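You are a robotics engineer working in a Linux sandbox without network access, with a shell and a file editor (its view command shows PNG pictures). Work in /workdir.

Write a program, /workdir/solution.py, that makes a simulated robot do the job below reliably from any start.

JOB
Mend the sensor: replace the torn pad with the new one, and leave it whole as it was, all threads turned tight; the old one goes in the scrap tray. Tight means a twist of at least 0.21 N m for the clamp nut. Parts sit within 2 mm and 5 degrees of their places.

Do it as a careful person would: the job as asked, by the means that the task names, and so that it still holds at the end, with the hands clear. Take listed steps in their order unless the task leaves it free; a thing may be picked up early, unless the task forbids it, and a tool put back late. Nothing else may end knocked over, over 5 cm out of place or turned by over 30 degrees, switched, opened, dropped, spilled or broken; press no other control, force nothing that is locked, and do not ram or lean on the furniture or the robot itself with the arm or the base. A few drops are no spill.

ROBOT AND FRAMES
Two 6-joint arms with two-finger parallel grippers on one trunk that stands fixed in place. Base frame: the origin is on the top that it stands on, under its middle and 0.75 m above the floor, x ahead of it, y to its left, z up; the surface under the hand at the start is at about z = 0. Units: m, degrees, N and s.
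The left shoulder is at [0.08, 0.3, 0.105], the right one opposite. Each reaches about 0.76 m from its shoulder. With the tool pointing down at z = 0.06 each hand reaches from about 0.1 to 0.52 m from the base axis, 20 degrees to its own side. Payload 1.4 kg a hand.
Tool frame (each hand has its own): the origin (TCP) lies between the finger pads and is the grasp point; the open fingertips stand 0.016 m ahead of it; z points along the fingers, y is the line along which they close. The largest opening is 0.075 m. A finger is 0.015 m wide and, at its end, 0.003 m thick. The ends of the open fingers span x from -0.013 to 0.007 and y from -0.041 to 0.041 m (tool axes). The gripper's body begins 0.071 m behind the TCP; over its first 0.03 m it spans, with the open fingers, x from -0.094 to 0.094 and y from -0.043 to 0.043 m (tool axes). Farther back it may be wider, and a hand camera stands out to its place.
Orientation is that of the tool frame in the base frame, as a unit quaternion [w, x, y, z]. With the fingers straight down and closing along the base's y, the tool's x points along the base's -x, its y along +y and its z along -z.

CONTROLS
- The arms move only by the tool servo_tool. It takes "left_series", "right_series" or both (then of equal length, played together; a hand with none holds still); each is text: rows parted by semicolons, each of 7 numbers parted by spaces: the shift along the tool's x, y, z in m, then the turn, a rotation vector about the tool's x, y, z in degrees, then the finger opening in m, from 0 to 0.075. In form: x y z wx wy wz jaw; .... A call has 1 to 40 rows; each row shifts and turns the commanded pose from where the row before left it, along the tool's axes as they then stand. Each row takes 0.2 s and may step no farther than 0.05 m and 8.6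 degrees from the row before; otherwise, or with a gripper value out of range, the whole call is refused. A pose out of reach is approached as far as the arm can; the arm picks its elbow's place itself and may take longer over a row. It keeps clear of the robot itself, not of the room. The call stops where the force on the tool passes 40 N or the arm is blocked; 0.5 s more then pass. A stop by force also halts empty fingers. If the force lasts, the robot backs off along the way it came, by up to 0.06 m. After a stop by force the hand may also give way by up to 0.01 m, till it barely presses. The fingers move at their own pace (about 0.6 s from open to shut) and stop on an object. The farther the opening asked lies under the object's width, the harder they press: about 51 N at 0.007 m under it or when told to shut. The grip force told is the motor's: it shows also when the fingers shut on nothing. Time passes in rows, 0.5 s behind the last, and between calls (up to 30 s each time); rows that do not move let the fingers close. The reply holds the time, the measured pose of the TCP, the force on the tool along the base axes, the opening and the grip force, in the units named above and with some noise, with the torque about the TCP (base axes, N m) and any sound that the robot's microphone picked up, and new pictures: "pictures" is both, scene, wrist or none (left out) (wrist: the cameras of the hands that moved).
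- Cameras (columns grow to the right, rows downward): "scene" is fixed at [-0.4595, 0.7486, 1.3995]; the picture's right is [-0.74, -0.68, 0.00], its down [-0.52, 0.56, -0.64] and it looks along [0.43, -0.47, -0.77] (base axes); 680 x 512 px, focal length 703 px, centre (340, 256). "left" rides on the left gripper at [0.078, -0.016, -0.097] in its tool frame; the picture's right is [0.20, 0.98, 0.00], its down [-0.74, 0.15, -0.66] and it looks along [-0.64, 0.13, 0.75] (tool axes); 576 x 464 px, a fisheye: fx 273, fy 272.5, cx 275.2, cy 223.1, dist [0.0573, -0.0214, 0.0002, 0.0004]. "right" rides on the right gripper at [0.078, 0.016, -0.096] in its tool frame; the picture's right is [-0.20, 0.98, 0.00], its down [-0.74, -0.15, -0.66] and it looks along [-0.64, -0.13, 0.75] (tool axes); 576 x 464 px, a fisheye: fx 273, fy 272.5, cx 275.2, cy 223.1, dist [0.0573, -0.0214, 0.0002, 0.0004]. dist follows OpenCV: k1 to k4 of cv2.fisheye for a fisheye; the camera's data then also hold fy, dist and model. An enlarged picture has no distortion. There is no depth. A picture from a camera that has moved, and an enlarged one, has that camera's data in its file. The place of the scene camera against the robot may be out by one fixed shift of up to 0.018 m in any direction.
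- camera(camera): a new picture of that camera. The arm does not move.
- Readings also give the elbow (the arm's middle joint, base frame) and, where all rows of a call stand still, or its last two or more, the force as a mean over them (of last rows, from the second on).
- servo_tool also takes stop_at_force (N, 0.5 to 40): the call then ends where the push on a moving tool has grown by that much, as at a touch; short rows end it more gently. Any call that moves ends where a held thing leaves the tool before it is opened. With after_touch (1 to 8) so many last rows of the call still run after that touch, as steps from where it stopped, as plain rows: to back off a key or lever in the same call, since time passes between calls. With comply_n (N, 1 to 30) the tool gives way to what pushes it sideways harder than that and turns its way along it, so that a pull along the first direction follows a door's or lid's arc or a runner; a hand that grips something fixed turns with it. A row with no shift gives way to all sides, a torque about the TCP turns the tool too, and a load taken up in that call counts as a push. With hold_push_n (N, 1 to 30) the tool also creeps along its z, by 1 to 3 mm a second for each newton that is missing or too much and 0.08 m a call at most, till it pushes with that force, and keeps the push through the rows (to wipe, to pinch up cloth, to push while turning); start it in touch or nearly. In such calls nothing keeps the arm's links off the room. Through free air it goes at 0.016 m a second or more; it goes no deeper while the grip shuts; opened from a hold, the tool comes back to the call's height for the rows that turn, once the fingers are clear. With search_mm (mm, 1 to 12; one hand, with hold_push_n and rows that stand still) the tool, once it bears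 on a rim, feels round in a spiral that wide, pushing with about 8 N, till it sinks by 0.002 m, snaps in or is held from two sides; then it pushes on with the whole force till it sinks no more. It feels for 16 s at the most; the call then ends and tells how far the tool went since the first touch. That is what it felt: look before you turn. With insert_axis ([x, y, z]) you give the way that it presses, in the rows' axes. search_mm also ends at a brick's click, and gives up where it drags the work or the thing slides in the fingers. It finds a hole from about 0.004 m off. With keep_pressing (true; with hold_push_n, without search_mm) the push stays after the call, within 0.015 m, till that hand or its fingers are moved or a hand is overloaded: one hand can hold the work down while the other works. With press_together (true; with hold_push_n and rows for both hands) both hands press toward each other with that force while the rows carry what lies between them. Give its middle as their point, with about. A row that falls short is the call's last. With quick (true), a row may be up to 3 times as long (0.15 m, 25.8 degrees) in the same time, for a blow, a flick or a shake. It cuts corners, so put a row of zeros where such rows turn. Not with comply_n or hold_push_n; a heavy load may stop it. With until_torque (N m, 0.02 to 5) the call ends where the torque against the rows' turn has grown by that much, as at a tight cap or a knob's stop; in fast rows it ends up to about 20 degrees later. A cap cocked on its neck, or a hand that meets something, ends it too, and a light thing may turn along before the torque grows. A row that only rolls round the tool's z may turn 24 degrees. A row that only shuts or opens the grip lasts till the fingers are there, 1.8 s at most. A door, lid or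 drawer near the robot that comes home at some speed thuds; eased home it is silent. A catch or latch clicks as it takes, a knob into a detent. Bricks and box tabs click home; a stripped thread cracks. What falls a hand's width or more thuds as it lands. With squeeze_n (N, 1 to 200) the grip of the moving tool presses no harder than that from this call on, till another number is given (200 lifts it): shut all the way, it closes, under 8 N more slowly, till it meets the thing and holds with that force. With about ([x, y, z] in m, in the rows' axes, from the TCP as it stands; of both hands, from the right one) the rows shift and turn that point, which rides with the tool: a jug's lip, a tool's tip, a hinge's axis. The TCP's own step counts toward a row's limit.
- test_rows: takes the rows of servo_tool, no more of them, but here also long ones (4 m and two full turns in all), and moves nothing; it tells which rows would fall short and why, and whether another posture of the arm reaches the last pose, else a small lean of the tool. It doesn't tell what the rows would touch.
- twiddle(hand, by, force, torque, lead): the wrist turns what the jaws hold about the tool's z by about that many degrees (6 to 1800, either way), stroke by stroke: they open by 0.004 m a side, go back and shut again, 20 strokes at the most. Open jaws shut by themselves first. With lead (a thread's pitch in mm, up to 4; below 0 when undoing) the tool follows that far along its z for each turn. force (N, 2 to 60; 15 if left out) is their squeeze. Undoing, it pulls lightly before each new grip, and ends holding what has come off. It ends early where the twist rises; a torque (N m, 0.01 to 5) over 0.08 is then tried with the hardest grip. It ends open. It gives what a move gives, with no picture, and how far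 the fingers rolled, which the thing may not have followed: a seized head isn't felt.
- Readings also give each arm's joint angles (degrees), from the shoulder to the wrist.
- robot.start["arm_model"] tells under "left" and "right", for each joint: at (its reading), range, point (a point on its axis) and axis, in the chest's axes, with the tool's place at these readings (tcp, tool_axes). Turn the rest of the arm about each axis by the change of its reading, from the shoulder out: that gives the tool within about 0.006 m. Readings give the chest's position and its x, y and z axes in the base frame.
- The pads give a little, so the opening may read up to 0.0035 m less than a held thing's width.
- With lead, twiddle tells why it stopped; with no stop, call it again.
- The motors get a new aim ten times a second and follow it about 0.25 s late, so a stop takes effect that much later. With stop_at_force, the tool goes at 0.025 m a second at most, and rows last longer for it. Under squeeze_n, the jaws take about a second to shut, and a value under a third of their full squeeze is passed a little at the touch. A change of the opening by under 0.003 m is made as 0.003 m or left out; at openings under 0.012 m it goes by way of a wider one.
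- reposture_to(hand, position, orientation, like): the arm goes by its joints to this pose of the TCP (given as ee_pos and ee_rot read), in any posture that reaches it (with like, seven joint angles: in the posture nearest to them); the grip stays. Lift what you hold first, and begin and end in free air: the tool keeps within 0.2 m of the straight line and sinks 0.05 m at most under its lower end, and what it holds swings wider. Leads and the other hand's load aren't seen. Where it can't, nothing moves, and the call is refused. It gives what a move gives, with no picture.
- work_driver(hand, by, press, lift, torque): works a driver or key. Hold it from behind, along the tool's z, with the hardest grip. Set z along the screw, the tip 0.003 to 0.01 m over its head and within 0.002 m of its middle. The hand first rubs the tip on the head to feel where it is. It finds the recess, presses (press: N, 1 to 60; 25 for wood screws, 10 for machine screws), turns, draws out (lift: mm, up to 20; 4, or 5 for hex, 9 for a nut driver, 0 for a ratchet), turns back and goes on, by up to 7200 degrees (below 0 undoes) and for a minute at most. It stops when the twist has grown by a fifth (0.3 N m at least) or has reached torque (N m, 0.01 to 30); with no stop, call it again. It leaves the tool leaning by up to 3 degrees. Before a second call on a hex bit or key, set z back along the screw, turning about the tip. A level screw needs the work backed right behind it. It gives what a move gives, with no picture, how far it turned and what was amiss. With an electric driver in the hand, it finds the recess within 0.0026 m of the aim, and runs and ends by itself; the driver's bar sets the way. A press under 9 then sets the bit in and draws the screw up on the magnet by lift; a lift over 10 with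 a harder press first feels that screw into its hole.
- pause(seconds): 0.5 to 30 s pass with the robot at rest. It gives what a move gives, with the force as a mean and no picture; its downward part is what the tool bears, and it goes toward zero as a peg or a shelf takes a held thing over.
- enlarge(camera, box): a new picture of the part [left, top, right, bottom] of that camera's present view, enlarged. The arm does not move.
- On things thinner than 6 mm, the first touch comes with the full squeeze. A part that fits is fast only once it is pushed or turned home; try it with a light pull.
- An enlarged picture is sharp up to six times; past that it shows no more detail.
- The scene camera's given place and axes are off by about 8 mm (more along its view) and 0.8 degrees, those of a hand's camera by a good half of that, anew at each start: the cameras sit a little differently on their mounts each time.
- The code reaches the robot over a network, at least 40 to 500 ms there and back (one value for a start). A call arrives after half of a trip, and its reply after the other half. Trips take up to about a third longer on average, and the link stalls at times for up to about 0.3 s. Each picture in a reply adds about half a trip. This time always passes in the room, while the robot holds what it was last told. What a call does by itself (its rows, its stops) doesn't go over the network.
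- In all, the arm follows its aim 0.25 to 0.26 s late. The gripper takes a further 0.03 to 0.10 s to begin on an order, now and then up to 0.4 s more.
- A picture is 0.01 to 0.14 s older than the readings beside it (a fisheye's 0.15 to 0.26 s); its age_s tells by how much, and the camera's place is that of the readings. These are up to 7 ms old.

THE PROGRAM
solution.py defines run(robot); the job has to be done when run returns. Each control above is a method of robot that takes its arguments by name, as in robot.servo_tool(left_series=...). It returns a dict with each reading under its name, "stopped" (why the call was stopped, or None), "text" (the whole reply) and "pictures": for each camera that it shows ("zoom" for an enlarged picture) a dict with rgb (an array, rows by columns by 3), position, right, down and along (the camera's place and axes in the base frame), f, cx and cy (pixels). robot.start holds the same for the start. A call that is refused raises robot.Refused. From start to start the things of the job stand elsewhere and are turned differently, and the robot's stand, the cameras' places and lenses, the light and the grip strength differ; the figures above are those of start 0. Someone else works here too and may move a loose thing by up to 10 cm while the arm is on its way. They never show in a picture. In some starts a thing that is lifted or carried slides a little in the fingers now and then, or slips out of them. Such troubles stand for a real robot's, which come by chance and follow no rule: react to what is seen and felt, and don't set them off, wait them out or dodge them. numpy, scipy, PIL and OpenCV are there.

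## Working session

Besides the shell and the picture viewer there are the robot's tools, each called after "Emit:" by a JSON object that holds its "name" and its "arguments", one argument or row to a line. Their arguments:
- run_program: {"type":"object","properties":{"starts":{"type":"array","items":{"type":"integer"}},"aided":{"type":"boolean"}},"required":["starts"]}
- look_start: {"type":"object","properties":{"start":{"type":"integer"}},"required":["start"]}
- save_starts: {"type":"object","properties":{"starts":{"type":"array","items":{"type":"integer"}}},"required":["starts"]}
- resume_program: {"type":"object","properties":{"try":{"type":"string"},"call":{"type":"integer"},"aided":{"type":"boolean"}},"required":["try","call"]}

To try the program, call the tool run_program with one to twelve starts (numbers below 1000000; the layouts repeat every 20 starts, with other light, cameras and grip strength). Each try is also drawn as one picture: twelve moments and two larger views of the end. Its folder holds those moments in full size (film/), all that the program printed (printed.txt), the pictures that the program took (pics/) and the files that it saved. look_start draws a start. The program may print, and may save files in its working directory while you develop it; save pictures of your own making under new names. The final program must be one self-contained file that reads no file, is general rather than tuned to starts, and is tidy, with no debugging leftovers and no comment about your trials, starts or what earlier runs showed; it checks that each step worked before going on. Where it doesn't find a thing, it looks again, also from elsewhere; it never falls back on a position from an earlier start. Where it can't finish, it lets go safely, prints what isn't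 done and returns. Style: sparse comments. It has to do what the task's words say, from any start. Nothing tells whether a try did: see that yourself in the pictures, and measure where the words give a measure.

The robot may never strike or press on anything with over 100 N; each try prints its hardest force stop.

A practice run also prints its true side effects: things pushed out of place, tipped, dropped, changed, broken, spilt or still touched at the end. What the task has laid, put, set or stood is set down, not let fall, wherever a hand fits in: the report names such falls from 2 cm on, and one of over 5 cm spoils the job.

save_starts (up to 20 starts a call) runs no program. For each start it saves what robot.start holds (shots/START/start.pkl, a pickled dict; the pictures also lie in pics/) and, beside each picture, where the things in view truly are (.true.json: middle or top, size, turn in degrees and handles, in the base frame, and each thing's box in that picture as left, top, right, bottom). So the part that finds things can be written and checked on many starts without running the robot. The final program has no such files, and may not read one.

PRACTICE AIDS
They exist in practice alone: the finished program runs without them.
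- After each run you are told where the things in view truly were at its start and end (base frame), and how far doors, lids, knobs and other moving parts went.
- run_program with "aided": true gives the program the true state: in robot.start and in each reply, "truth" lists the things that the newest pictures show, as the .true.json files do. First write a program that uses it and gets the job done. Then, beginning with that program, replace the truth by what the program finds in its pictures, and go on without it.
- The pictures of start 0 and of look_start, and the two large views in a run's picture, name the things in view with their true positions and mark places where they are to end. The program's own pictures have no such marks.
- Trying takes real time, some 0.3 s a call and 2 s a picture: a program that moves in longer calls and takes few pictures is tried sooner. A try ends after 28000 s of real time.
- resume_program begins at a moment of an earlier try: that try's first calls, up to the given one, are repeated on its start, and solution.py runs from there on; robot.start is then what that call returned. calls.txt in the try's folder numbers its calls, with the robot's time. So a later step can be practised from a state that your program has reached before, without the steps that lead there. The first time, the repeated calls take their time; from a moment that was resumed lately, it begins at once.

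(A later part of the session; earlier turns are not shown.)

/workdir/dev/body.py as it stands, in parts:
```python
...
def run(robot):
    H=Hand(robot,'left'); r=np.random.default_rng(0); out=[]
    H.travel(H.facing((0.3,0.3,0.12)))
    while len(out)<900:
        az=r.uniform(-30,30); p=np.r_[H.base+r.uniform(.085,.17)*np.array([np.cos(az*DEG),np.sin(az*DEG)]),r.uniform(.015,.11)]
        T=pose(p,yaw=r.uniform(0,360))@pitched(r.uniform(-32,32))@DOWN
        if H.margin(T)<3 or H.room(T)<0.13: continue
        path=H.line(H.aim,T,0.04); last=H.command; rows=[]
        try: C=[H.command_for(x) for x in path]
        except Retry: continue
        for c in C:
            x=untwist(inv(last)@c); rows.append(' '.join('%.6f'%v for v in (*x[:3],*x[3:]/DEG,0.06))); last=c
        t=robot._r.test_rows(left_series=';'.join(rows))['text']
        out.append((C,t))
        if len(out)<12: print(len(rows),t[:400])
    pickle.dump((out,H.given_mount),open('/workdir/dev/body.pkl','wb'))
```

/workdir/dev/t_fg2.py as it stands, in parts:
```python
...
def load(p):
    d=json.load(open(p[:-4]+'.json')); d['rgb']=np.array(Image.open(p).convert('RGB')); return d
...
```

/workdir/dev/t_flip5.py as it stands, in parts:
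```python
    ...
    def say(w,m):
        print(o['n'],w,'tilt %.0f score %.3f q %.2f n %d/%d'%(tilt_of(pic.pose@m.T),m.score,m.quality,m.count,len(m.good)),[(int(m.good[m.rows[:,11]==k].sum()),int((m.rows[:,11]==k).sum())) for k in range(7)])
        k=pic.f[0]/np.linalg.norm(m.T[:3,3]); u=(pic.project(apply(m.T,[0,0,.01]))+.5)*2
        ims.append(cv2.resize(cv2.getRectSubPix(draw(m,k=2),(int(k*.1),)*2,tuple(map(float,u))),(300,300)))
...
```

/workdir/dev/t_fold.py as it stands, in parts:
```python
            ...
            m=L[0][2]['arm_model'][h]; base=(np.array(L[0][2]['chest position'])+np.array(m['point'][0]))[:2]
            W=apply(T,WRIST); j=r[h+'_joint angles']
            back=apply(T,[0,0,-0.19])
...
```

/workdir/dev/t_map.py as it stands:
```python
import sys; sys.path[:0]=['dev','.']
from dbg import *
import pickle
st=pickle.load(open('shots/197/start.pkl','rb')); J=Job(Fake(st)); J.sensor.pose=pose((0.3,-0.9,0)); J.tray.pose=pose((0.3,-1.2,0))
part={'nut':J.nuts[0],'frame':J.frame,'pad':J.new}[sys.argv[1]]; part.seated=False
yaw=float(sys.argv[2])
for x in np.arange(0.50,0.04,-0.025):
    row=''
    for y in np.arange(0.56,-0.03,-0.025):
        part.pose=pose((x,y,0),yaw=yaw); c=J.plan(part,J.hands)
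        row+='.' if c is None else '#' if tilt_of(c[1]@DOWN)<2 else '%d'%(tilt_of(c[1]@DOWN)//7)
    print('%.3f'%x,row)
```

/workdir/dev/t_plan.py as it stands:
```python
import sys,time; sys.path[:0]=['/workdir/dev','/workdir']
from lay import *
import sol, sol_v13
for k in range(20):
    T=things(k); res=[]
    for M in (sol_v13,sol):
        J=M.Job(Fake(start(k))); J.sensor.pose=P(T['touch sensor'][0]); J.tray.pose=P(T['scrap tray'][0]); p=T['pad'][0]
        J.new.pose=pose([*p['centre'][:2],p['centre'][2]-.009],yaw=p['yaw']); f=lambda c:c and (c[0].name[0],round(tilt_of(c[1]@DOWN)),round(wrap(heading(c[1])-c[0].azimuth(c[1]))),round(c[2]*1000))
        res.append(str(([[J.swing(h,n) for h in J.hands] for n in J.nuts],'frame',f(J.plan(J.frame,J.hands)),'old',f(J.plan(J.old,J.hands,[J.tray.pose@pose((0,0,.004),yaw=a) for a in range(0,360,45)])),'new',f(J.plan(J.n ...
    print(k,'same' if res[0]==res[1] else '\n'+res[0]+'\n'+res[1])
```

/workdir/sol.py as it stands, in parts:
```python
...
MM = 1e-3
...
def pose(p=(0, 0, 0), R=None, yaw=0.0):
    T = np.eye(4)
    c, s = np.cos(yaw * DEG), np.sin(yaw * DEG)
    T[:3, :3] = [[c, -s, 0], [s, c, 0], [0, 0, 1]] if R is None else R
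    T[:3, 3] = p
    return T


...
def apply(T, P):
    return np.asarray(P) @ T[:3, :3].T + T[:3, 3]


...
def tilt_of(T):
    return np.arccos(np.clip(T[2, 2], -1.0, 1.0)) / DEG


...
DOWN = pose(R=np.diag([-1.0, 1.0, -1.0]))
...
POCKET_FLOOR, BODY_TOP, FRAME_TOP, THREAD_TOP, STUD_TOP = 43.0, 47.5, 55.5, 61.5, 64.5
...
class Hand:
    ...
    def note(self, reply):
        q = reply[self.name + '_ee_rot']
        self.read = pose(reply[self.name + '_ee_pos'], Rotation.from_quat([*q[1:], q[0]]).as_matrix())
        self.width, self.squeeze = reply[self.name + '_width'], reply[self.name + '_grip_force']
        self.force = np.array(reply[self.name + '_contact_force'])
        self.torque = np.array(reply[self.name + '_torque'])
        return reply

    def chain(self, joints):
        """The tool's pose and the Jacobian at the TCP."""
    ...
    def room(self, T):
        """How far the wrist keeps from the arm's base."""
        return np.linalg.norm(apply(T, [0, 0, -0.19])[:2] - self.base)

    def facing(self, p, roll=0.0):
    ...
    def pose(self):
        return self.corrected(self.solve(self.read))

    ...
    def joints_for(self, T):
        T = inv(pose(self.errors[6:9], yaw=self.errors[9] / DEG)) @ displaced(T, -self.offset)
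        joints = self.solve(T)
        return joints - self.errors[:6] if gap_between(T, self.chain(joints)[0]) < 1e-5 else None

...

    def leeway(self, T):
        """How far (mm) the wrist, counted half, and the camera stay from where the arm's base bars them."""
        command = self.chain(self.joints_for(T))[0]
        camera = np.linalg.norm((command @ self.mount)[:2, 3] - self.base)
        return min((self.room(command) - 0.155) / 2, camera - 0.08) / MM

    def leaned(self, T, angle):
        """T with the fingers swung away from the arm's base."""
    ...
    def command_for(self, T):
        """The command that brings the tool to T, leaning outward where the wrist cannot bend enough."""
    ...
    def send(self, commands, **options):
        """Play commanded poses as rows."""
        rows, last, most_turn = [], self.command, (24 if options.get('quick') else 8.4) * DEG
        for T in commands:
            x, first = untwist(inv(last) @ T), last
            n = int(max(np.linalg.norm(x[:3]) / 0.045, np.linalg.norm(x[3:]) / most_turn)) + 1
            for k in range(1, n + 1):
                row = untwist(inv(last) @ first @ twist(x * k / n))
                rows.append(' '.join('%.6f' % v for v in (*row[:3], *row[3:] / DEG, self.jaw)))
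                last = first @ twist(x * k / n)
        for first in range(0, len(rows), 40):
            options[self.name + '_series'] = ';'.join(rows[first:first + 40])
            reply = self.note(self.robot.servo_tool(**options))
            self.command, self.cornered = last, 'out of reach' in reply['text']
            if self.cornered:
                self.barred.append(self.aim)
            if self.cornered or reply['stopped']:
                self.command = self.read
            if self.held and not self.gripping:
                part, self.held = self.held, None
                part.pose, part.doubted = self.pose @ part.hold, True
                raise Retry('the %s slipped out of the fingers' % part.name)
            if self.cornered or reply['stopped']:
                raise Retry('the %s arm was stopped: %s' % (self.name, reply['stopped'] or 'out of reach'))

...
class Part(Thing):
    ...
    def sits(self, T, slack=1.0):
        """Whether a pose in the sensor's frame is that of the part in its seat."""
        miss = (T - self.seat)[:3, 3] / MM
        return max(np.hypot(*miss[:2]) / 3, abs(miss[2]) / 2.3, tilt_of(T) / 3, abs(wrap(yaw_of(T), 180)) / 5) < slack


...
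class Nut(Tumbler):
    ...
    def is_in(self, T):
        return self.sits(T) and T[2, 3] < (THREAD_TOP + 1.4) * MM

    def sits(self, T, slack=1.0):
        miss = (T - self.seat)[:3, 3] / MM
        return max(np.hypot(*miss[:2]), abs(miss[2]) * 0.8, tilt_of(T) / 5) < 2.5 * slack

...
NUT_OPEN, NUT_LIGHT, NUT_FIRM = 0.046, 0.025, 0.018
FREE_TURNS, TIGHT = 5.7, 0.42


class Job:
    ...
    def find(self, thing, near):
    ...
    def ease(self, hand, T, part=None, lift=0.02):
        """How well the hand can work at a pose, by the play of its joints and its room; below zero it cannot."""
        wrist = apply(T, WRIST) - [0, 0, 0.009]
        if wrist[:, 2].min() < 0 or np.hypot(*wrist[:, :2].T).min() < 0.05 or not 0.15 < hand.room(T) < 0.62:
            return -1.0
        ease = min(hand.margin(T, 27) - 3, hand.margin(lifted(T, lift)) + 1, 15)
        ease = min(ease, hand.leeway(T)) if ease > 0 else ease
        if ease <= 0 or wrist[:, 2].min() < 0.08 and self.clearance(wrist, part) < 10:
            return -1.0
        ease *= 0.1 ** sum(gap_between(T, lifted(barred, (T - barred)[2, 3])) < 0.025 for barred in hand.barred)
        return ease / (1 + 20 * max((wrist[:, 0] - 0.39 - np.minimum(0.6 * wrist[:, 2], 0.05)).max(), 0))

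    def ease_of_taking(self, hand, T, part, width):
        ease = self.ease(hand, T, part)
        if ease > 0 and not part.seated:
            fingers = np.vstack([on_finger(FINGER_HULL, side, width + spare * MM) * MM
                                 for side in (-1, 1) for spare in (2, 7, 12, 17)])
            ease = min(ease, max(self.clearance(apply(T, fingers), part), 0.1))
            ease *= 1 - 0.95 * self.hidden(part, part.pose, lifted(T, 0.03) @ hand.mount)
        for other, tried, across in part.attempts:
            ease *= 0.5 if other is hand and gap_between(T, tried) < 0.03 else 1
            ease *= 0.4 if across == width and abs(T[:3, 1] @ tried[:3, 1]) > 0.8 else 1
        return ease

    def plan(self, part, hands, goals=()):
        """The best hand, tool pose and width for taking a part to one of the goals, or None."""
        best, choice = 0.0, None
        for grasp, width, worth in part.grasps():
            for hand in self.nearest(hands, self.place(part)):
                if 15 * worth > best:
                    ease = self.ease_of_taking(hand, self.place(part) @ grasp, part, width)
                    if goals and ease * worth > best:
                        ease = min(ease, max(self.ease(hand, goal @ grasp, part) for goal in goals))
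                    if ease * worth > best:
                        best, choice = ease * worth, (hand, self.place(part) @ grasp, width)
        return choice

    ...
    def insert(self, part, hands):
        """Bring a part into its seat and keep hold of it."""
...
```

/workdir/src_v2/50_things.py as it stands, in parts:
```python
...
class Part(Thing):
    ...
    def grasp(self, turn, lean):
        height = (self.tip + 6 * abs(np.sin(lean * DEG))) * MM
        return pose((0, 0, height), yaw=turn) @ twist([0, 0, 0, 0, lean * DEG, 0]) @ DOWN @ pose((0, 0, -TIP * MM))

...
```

```bash
cd /workdir && cat > /tmp/g3.py <<'E'
import sys,pickle
sys.path[:0]=['dev','.']
from dbg import *
for d,ks in [('043_start204',range(507,516)),('043_start206',None),('043_start209',None)]:
    with open('runs/%s/log.pkl'%d,'rb') as f:
        k=0; last=None
        while True:
            try: n,kw,r=pickle.load(f)
            except Exception: break
            t=r.get('text','')
            if n=='servo_tool' and (k in ks if ks else 'out of reach' in t):
                side='left' if 'left_series' in kw else 'right'
                rows=np.array([[float(v) for v in x.split()] for x in kw[side+'_series'].split(';')])
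                i=t.find('out of reach')
                q=r[side+'_ee_rot']; T=pose(r[side+'_ee_pos'],Rotation.from_quat([*q[1:],q[0]]).as_matrix())
                b=np.array([.06,.3 if side=='left' else -.3])
                print(d,k,side,len(rows),'pos',np.round(T[:3,3]*1000),'tilt %.0f'%tilt_of(T@DOWN),'room %.3f'%np.linalg.norm(apply(T,[0,0,-.19])[:2]-b), 'cam %.3f'%np.linalg.norm(apply(T,[0.078,0,-.097])[:2]-b),np.array(r[side+'_joint angles']).round(),r[side+'_contact_force'],r['stopped'] or '',t[i:].split('\n')[0][55:] if i>=0 else '')
            k+=1
E
python /tmp/g3.py; sed -n 246,312p runs/043_start209/out.txt | grep -v " see " | cut -c1-170
```

```text
043_start204 507 left 1 pos [183. 412.  26.] tilt 27 room 0.213 cam 0.166 [-14.   6.   0. 132.  62. 107. -43.] [1.3, 0.2, 0.9]  
043_start204 508 left 7 pos [187. 412.  66.] tilt 26 room 0.213 cam 0.166 [-14.   2.   0. 126.  72. 107. -43.] [0.4, 1.0, -2.4]  
043_start204 509 left 23 pos [ 86. 172.  89.] tilt 24 room 0.175 cam 0.128 [110.  -9.   0. 129.  79. 104. -38.] [0.0, 0.6, 0.7]  
043_start204 510 left 8 pos [ 87. 173.  80.] tilt 25 room 0.176 cam 0.128 [110.  -8.   0. 131.  77. 104. -39.] [-3.6, -3.3, 11.4]  row 3: the arm would meet the robot's body; short by 0.007 m and 0.0 degrees)
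043_start204 511 left 6 pos [ 96. 172.  80.] tilt 25 room 0.177 cam 0.136 [106.  -8.   0. 131.  77. 105. -42.] [-2.2, -0.1, -0.7]  
043_start204 512 left 3 pos [ 96. 168.  92.] tilt 24 room 0.178 cam 0.137 [106.  -9.   0. 129.  79. 105. -42.] [-0.5, -0.4, -3.7]  
043_start204 513 left 40 pos [106. 182. 107.] tilt 28 room 0.183 cam 0.130 [101.  -7.   0. 126.  85. 104. -38.] [0.0, 0.2, 1.0] stopped in row 5 (left hand): the arm was blocked; the commanded pose is now the measured one 
043_start204 514 left 40 pos [199. 173. 100.] tilt 22 room 0.203 cam 0.198 [ 14.  -8.   0. 125.  75.  71.  63.] [2.9, -0.9, 0.8]  
043_start204 515 left 5 pos [214. 169.  96.] tilt 21 room 0.188 cam 0.226 [ 11. -17.   0. 132.  69.  70.  88.] [3.6, 0.0, 0.4]  
043_start206 469 right 5 pos [ 121. -388.   61.] tilt 31 room 0.196 cam 0.094 [-74.   4.   0. 129.  77.  82.  14.] [-0.2, 0.3, 1.0]  row 2: the arm would meet the robot's body; short by 0.007 m and 0.0 degrees)
043_start209 432 left 9 pos [  85. -182.   81.] tilt 3 room 0.474 cam 0.494 [ 93.  49.   0.  45.  84.  92. -91.] [-1.1, 4.9, 6.6]  row 7: the arm would meet the robot's body; short by 0.004 m and 0.0 degrees)
043_start209 435 left 27 pos [  89. -176.  128.] tilt 12 room 0.439 cam 0.420 [ 92.  49.   0.  34.  86.  93. -52.] [0.8, 9.4, -2.9]  row 7: the arm would meet the other arm; short by 0.001 m and 7.0 degrees)
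043_start209 447 left 26 pos [  71. -170.  132.] tilt 14 room 0.428 cam 0.384 [84. 51.  0. 29. 87. 84. 26.] [0.0, -2.3, 1.4]  row 8: the arm would meet the other arm; short by 0.002 m and 5.0 degrees)
043_start209 454 left 6 pos [  82. -163.   47.] tilt 23 room 0.444 cam 0.461 [100.  42.   0.  72.  64. 113. -85.] [-1.2, -1.2, -1.3]  row 3: the arm would meet the robot's body; short by 0.003 m and 0.0 degrees)
043_start209 460 left 6 pos [ 120. -189.   68.] tilt 4 room 0.480 cam 0.507 [ 89.  49.   0.  48.  79.  92. -96.] [-0.3, 0.1, 1.7]  row 3: the arm would meet the robot's body; short by 0.007 m and 0.0 degrees)
043_start209 464 left 9 pos [  81. -210.   84.] tilt 17 room 0.490 cam 0.509 [ 98.  57.   0.  34.  85. 107. -88.] [2.4, 8.6, 0.1]  row 7: the arm would meet the robot's body; short by 0.006 m and 1.0 degrees)
043_start209 467 left 28 pos [  94. -196.  129.] tilt 18 room 0.453 cam 0.437 [ 94.  55.   0.  25.  87. 103. -53.] [0.0, 0.8, 0.7]  row 7: the arm would meet the other arm; short by 0.001 m and 4.0 degrees)
Looking again: dev: moved
 420  718.8 fit clamp frame
 420  718.8  insert clamp frame (left,right)
 420  718.8   plan clamp frame (left,right) ([208.3 -23.0 47.5 y48.3 t0.0]) -> (left,[112.0 -106.5 17.5 y0.0 t180.0],0.054) 
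 420  718.8   plan clamp frame (left,right) ([208.3 -23.0 47.5 y48.3 t0.0]) -> (left,[112.0 -106.5 17.5 y0.0 t180.0],0.054) 
 420  718.8   take clamp frame left [112.0 -106.5 17.5 y0.0 t180.0] 0.054
Looking again: the clamp frame is not where it was
 424  729.7  find clamp frame [ 0.11 -0.11]
 429  748.6 fit clamp frame
 429  748.6  insert clamp frame (left,right)
 429  748.6   plan clamp frame (left,right) ([208.3 -23.0 47.5 y48.3 t0.0]) -> (left,[85.6 -177.4 17.9 y-112.7 t178.7],0.054) 
 429  748.6   plan clamp frame (left,right) ([208.3 -23.0 47.5 y48.3 t0.0]) -> (left,[85.6 -177.4 17.9 y-112.7 t178.7],0.054) 
 429  748.6   take clamp frame left [85.6 -177.4 17.9 y-112.7 t178.7] 0.054
Looking again: the left arm was stopped: out of reach
 433  768.8 fit clamp frame
 433  768.8  insert clamp frame (left,right)
 433  768.8   plan clamp frame (left,right) ([208.3 -23.0 47.5 y48.3 t0.0]) -> (left,[85.6 -177.4 17.9 y67.3 t178.7],0.054) 
 433  768.8   plan clamp frame (left,right) ([208.3 -23.0 47.5 y48.3 t0.0]) -> (left,[85.6 -177.4 17.9 y67.3 t178.7],0.054) 
 433  768.8   take clamp frame left [85.6 -177.4 17.9 y67.3 t178.7] 0.054
Looking again: the left arm was stopped: out of reach
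 436  777.6 fit clamp frame
 436  777.6  insert clamp frame (left,right)
 436  777.6   plan clamp frame (left,right) ([208.3 -23.0 47.5 y48.3 t0.0]) -> (left,[89.4 -156.3 18.9 y-16.2 t173.0],0.0113) 
 436  777.6   plan clamp frame (left,right) ([208.3 -23.0 47.5 y48.3 t0.0]) -> (left,[89.4 -156.3 18.9 y-16.2 t173.0],0.0113) 
 436  777.6   take clamp frame left [89.4 -156.3 18.9 y-16.2 t173.0] 0.0113
Looking again: the left hand met something
 445  797.3 fit clamp frame
 445  797.3  insert clamp frame (left,right)
 445  797.3   plan clamp frame (left,right) ([208.3 -23.0 47.5 y48.3 t0.0]) -> (left,[53.5 -176.7 20.4 y-23.9 t179.3],0.054) 
 445  797.3   plan clamp frame (left,right) ([208.3 -23.0 47.5 y48.3 t0.0]) -> (left,[53.5 -176.7 20.4 y-23.9 t179.3],0.054) 
 445  797.3   take clamp frame left [53.5 -176.7 20.4 y-23.9 t179.3] 0.054
Looking again: the left arm was stopped: out of reach
 448  809.8 fit clamp frame
 448  809.8  insert clamp frame (left,right)
 448  809.8   plan clamp frame (left,right) ([208.3 -23.0 47.5 y48.3 t0.0]) -> (left,[79.1 -157.3 21.2 y172.0 t158.1],0.0113) 
 448  809.8   plan clamp frame (left,right) ([208.3 -23.0 47.5 y48.3 t0.0]) -> (left,[79.1 -157.3 21.2 y172.0 t158.1],0.0113) 
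 448  809.8   take clamp frame left [79.1 -157.3 21.2 y172.0 t158.1] 0.0113
Looking again: the left arm was stopped: out of reach
 455  828.0 fit clamp frame
 455  828.0  insert clamp frame (left,right)
 455  828.0   plan clamp frame (left,right) ([208.3 -23.0 47.5 y48.3 t0.0]) -> (left,[118.7 -182.4 24.0 y53.1 t178.3],0.054) 
 455  828.0   plan clamp frame (left,right) ([208.3 -23.0 47.5 y48.3 t0.0]) -> (left,[118.7 -182.4 24.0 y53.1 t178.3],0.054) 
 455  828.0   take clamp frame left [118.7 -182.4 24.0 y53.1 t178.3] 0.054
Looking again: the left arm was stopped: out of reach
 461  842.9 fit clamp frame
 461  842.9  insert clamp frame (left,right)
 461  842.9   plan clamp frame (left,right) ([208.3 -23.0 47.5 y48.3 t0.0]) -> (left,[83.4 -201.3 21.2 y168.2 t164.2],0.0113) 
 461  842.9   plan clamp frame (left,right) ([208.3 -23.0 47.5 y48.3 t0.0]) -> (left,[83.4 -201.3 21.2 y168.2 t164.2],0.0113) 
 461  842.9   take clamp frame left [83.4 -201.3 21.2 y168.2 t164.2] 0.0113
Looking again: the left arm was stopped: out of reach
 465  854.0 fit clamp frame
 465  854.0  insert clamp frame (left,right)
 465  854.0   plan clamp frame (left,right) ([208.3 -23.0 47.5 y48.3 t0.0]) -> (left,[115.1 -182.5 21.2 y-11.8 t164.2],0.054) 
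 465  854.0   plan clamp frame (left,right) ([208.3 -23.0 47.5 y48.3 t0.0]) -> (left,[115.1 -182.5 21.2 y-11.8 t164.2],0.054) 
 465  854.0   take clamp frame left [115.1 -182.5 21.2 y-11.8 t164.2] 0.054
Looking again: the left arm was stopped: out of reach
 468  864.4 fit clamp frame
 468  864.4  insert clamp frame (left,right)
 468  864.4   plan clamp frame (left,right) ([208.3 -23.0 47.5 y48.3 t0.0]) -> (left,[97.0 -159.6 20.7 y-179.5 t158.7],0.0113) 
```

```bash
cd /workdir && cat > /tmp/e.py <<'E'
import sys
sys.path.insert(0,'/workdir/dev'); from ed import F
with F('40_hand.py') as f:
    f.rep('''    def leeway(self, T):
        """How far (mm) the wrist, counted half, and the camera stay from where the arm's base bars them."""
        command = self.chain(self.joints_for(T))[0]
        camera = np.linalg.norm((command @ self.mount)[:2, 3] - self.base)
        return min((self.room(command) - 0.155) / 2, camera - 0.08) / MM

''','')
    f.rep('''        """How far the wrist keeps from the arm's base."""
        return np.linalg.norm(apply(T, [0, 0, -0.19])[:2] - self.base)
''','''        """How far the wrist keeps from the arm's base, or the camera, which may come 0.075 m nearer."""
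        wrist, camera = np.linalg.norm(apply(T, [(0, 0, -0.19), self.mount[:3, 3]])[:, :2] - self.base, axis=1)
        return min(wrist, camera + 0.075)
''')
with F('50_things.py') as f:
    f.rep("return self.sits(T) and T[2, 3] < (THREAD_TOP + 1.4) * MM","return self.sits(T, 1.6) and T[2, 3] < (THREAD_TOP + 1.4) * MM")
with F('60_job.py') as f:
    f.rep('''        if wrist[:, 2].min() < 0 or np.hypot(*wrist[:, :2].T).min() < 0.05 or not 0.15 < hand.room(T) < 0.62:
            return -1.0
''','''        crowded = np.hypot(*wrist[:, :2].T).min() < 0.05 or np.linalg.norm(T[:2, 3] - hand.base * [1, -1]) < 0.17
        if crowded or wrist[:, 2].min() < 0 or not 0.14 < hand.room(T) < 0.62:
            return -1.0
''')
    f.rep('''        ease = min(ease, hand.leeway(T)) if ease > 0 else ease
''','''        if ease > 0:
            ease = min(ease, (hand.room(hand.command_for(T)) - 0.155) / (2 * MM))
''')
    f.rep('''part), 0.1))
''','''part), CRAMPED))
''')
    f.rep('''                        ease = min(ease, max(self.ease(hand, goal @ grasp, part) for goal in goals))
''','''                        ease = min(ease * (ease > CRAMPED), max(self.ease(hand, goal @ grasp, part) for goal in goals))
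''')
    f.rep('''FREE_TURNS, TIGHT = 5.7, 0.42
''','''FREE_TURNS, TIGHT = 5.7, 0.42
CRAMPED = 0.1
''')
    f.rep('''        """The best hand, tool pose and width for taking a part to one of the goals, or None."""
''','''        """The best hand, tool pose and width for taking a part, or None. With goals, no cramped grasp will do."""
''')
E
python /tmp/e.py && dev/build.sh && awk 'length>120' sol.py; python dev/t_plan.py | tr '\n' ' '; (python dev/t_map.py nut 0 > /tmp/m1 & python dev/t_map.py frame 20 > /tmp/m2; wait; python dev/t_map.py pad 10 > /tmp/m3 &  python dev/t_map.py pad 55 > /tmp/m4; wait; paste /tmp/m1 /tmp/m2 /tmp/m3 /tmp/m4 | tail -10)
```

```text
0 same 1 same 2 same 3 same 4 same 5 same 6 same 7 same 8 same 9 same 10 same 11 same 12 same 13 same 14 same 15 same 16 same 17 same 18 same 19 same 0.275 ########################	0.275 ########################	0.275 ########################	0.275 ########################
0.250 ########################	0.250 ########################	0.250 ########################	0.250 ########################
0.225 ########################	0.225 #########1111###########	0.225 ########11111###########	0.225 #########1111###########
0.200 ########222222##########	0.200 #######22322221#########	0.200 #######12332211#########	0.200 #######11223331#########
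0.175 #######23343322#########	0.175 ######2333333322########	0.175 ######1333333321########	0.175 ######1233333331########
0.150 ######2344444432########	0.150 #####133333333332######1	0.150 #####1333...33331#######	0.150 #####13333...3331#######
0.125 #####2344....4422#######	0.125 ####12333...33333###1#2#	0.125 ####1233......333#######	0.125 ####1333......331#######
0.100 #####244.....4432#######	0.100 ####1333.......33112#332	0.100 ####1333.......33#######	0.100 ####133.......3321###...
0.075 #####244......442####...	0.075 ####233........33#2333..	0.075 ####133........331#.....	0.075 ####233.......3321##....
0.050 #####244......432###....	0.050 ####233.......333#13....	0.050 ####133.........32#.....	0.050 ####133........331##....
```

```bash
cd /workdir && cat > /tmp/e.py <<'E'
import sys
sys.path.insert(0,'/workdir/dev'); from ed import F
with F('60_job.py') as f:
    f.rep('''    def ease_of_taking(self, hand, T, part, width):
''','''    def ease_of_taking(self, hand, T, part, width):
        """The ease of a grasp. It is CRAMPED where the fingers rub on something, and falls with each failure."""
''')
E
python /tmp/e.py && dev/build.sh && awk 'length>120' sol.py; python -m pyflakes sol.py 2>&1 | head; cp sol.py solution.py; cp sol.py dev/sol_v14.py; diff dev/sol_v13.py solution.py
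```

```text
python3.13: No module named pyflakes
582c582
<     """Poses, in the camera's frame, of the pads whose dots show.
---
>     """Poses, in the camera's frame, of the pads whose dots show; the fullest grids first.
586,589c586,590
<     depth = (height - picture.pose[2, 3]) / min(picture.pose[2, 2], -0.5)
<     uv = dark_dots(picture, DOT_RADIUS * MM * picture.f[0] / depth)
<     found = []
<     for grid in lattices(on_plane(picture, uv, height)) if len(uv) >= 24 else ():
---
>     ray = np.r_[(picture.size / 2 - picture.c) / picture.f, 1]
>     depth = (height - picture.pose[2, 3]) / min(picture.pose[2, :3] @ ray, -0.5)
>     spots = [dark_dots(picture, size * DOT_RADIUS * MM * picture.f[0] / depth) for size in (0.8, 1.0, 1.2, 0.6)]
>     grids = [(grid, uv) for uv in spots if len(uv) >= 24 for grid in lattices(on_plane(picture, uv, height))]
>     for grid, uv in sorted(grids, key=lambda item: -len(item[0])):
597,598c598
<             found.append(min(options, key=lambda T: 0 if near is None else np.linalg.norm((T - near)[:3, 3])))
<     return found
---
>             yield min(options, key=lambda T: 0 if near is None else np.linalg.norm((T - near)[:3, 3]))
624a625
>         self.barred, self.cornered = [], False
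654,655c655,657
<         """How far the wrist keeps from the arm's base."""
<         return np.linalg.norm(apply(T, [0, 0, -0.19])[:2] - self.base)
---
>         """How far the wrist keeps from the arm's base, or the camera, which may come 0.075 m nearer."""
>         wrist, camera = np.linalg.norm(apply(T, [(0, 0, -0.19), self.mount[:3, 3]])[:, :2] - self.base, axis=1)
>         return min(wrist, camera + 0.075)
747c749,753
<             self.command = self.read if reply['stopped'] else last
---
>             self.command, self.cornered = last, 'out of reach' in reply['text']
>             if self.cornered:
>                 self.barred.append(self.aim)
>             if self.cornered or reply['stopped']:
>                 self.command = self.read
752,753c758,759
<             if reply['stopped']:
<                 raise Retry('the %s arm was stopped: %s' % (self.name, reply['stopped']))
---
>             if self.cornered or reply['stopped']:
>                 raise Retry('the %s arm was stopped: %s' % (self.name, reply['stopped'] or 'out of reach'))
807a814,818
>     def back_off(self):
>         """Make a small step toward the middle of the arm's range."""
>         middle = apply(pose((*self.base, 0), yaw=np.clip(self.azimuth(self.aim), -45, 45)), [0.27, 0, 0])
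>         self.nudge([*unit(middle[:2] - self.aim[:2, 3]) * 0.012, 0.003, 0, 0, 0])
> 
1000c1011
<         """Poses of the tool on the part, each with the part's width there and a worth."""
---
>         """Poses of the tool on the part, each with its width and a worth. Too slanted a hold is a last resort."""
1003c1014
<             worth = 1 / (1 + abs(lean) / 12 + abs(shift) / 20) / width
---
>             worth = 1 / (1 + abs(lean) / 12 + abs(shift) / 20) / width / (1 if abs(lean) < self.most_slant else 1000)
1143c1154
<     turns, leans, most_slant, most_tilt = range(0, 360, 30), (0,), 7, 20
---
>     turns, leans, most_slant, most_tilt = range(0, 360, 30), (0, -15, 15, -22, 22, -30, 30), 7, 20
1162c1173
<         return self.sits(T) and T[2, 3] < (THREAD_TOP + 1.4) * MM
---
>         return self.sits(T, 1.6) and T[2, 3] < (THREAD_TOP + 1.4) * MM
1273a1285
> CRAMPED = 0.1
1476c1488
<         """How well the hand can work at a pose, in degrees left to its joints; below zero it cannot."""
---
>         """How well the hand can work at a pose, by the play of its joints and its room; below zero it cannot."""
1478c1490,1491
<         if wrist[:, 2].min() < 0 or np.hypot(*wrist[:, :2].T).min() < 0.05 or not 0.15 < hand.room(T) < 0.62:
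---
>         crowded = np.hypot(*wrist[:, :2].T).min() < 0.05 or np.linalg.norm(T[:2, 3] - hand.base * [1, -1]) < 0.17
>         if crowded or wrist[:, 2].min() < 0 or not 0.14 < hand.room(T) < 0.62:
1480a1494,1495
>         if ease > 0:
>             ease = min(ease, (hand.room(hand.command_for(T)) - 0.155) / (2 * MM))
1482a1498
>         ease *= 0.1 ** sum(gap_between(T, lifted(barred, (T - barred)[2, 3])) < 0.025 for barred in hand.barred)
1485a1502
>         """The ease of a grasp. It is CRAMPED where the fingers rub on something, and falls with each failure."""
1490c1507
<             ease = min(ease, max(self.clearance(apply(T, fingers), part), 0.1))
---
>             ease = min(ease, max(self.clearance(apply(T, fingers), part), CRAMPED))
1498c1515
<         """The best hand, tool pose and width for taking a part to one of the goals, or None."""
---
>         """The best hand, tool pose and width for taking a part, or None. With goals, no cramped grasp will do."""
1505c1522
<                         ease = min(ease, max(self.ease(hand, goal @ grasp, part) for goal in goals))
---
>                         ease = min(ease * (ease > CRAMPED), max(self.ease(hand, goal @ grasp, part) for goal in goals))
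1918c1935
<         """Free the fingers of a nut that is on its stud, and find what has gone astray."""
---
>         """Free the hands, also of a nut that is on its stud, and find what has gone astray."""
1921a1939,1940
>             elif hand.cornered:
>                 hand.back_off()
```

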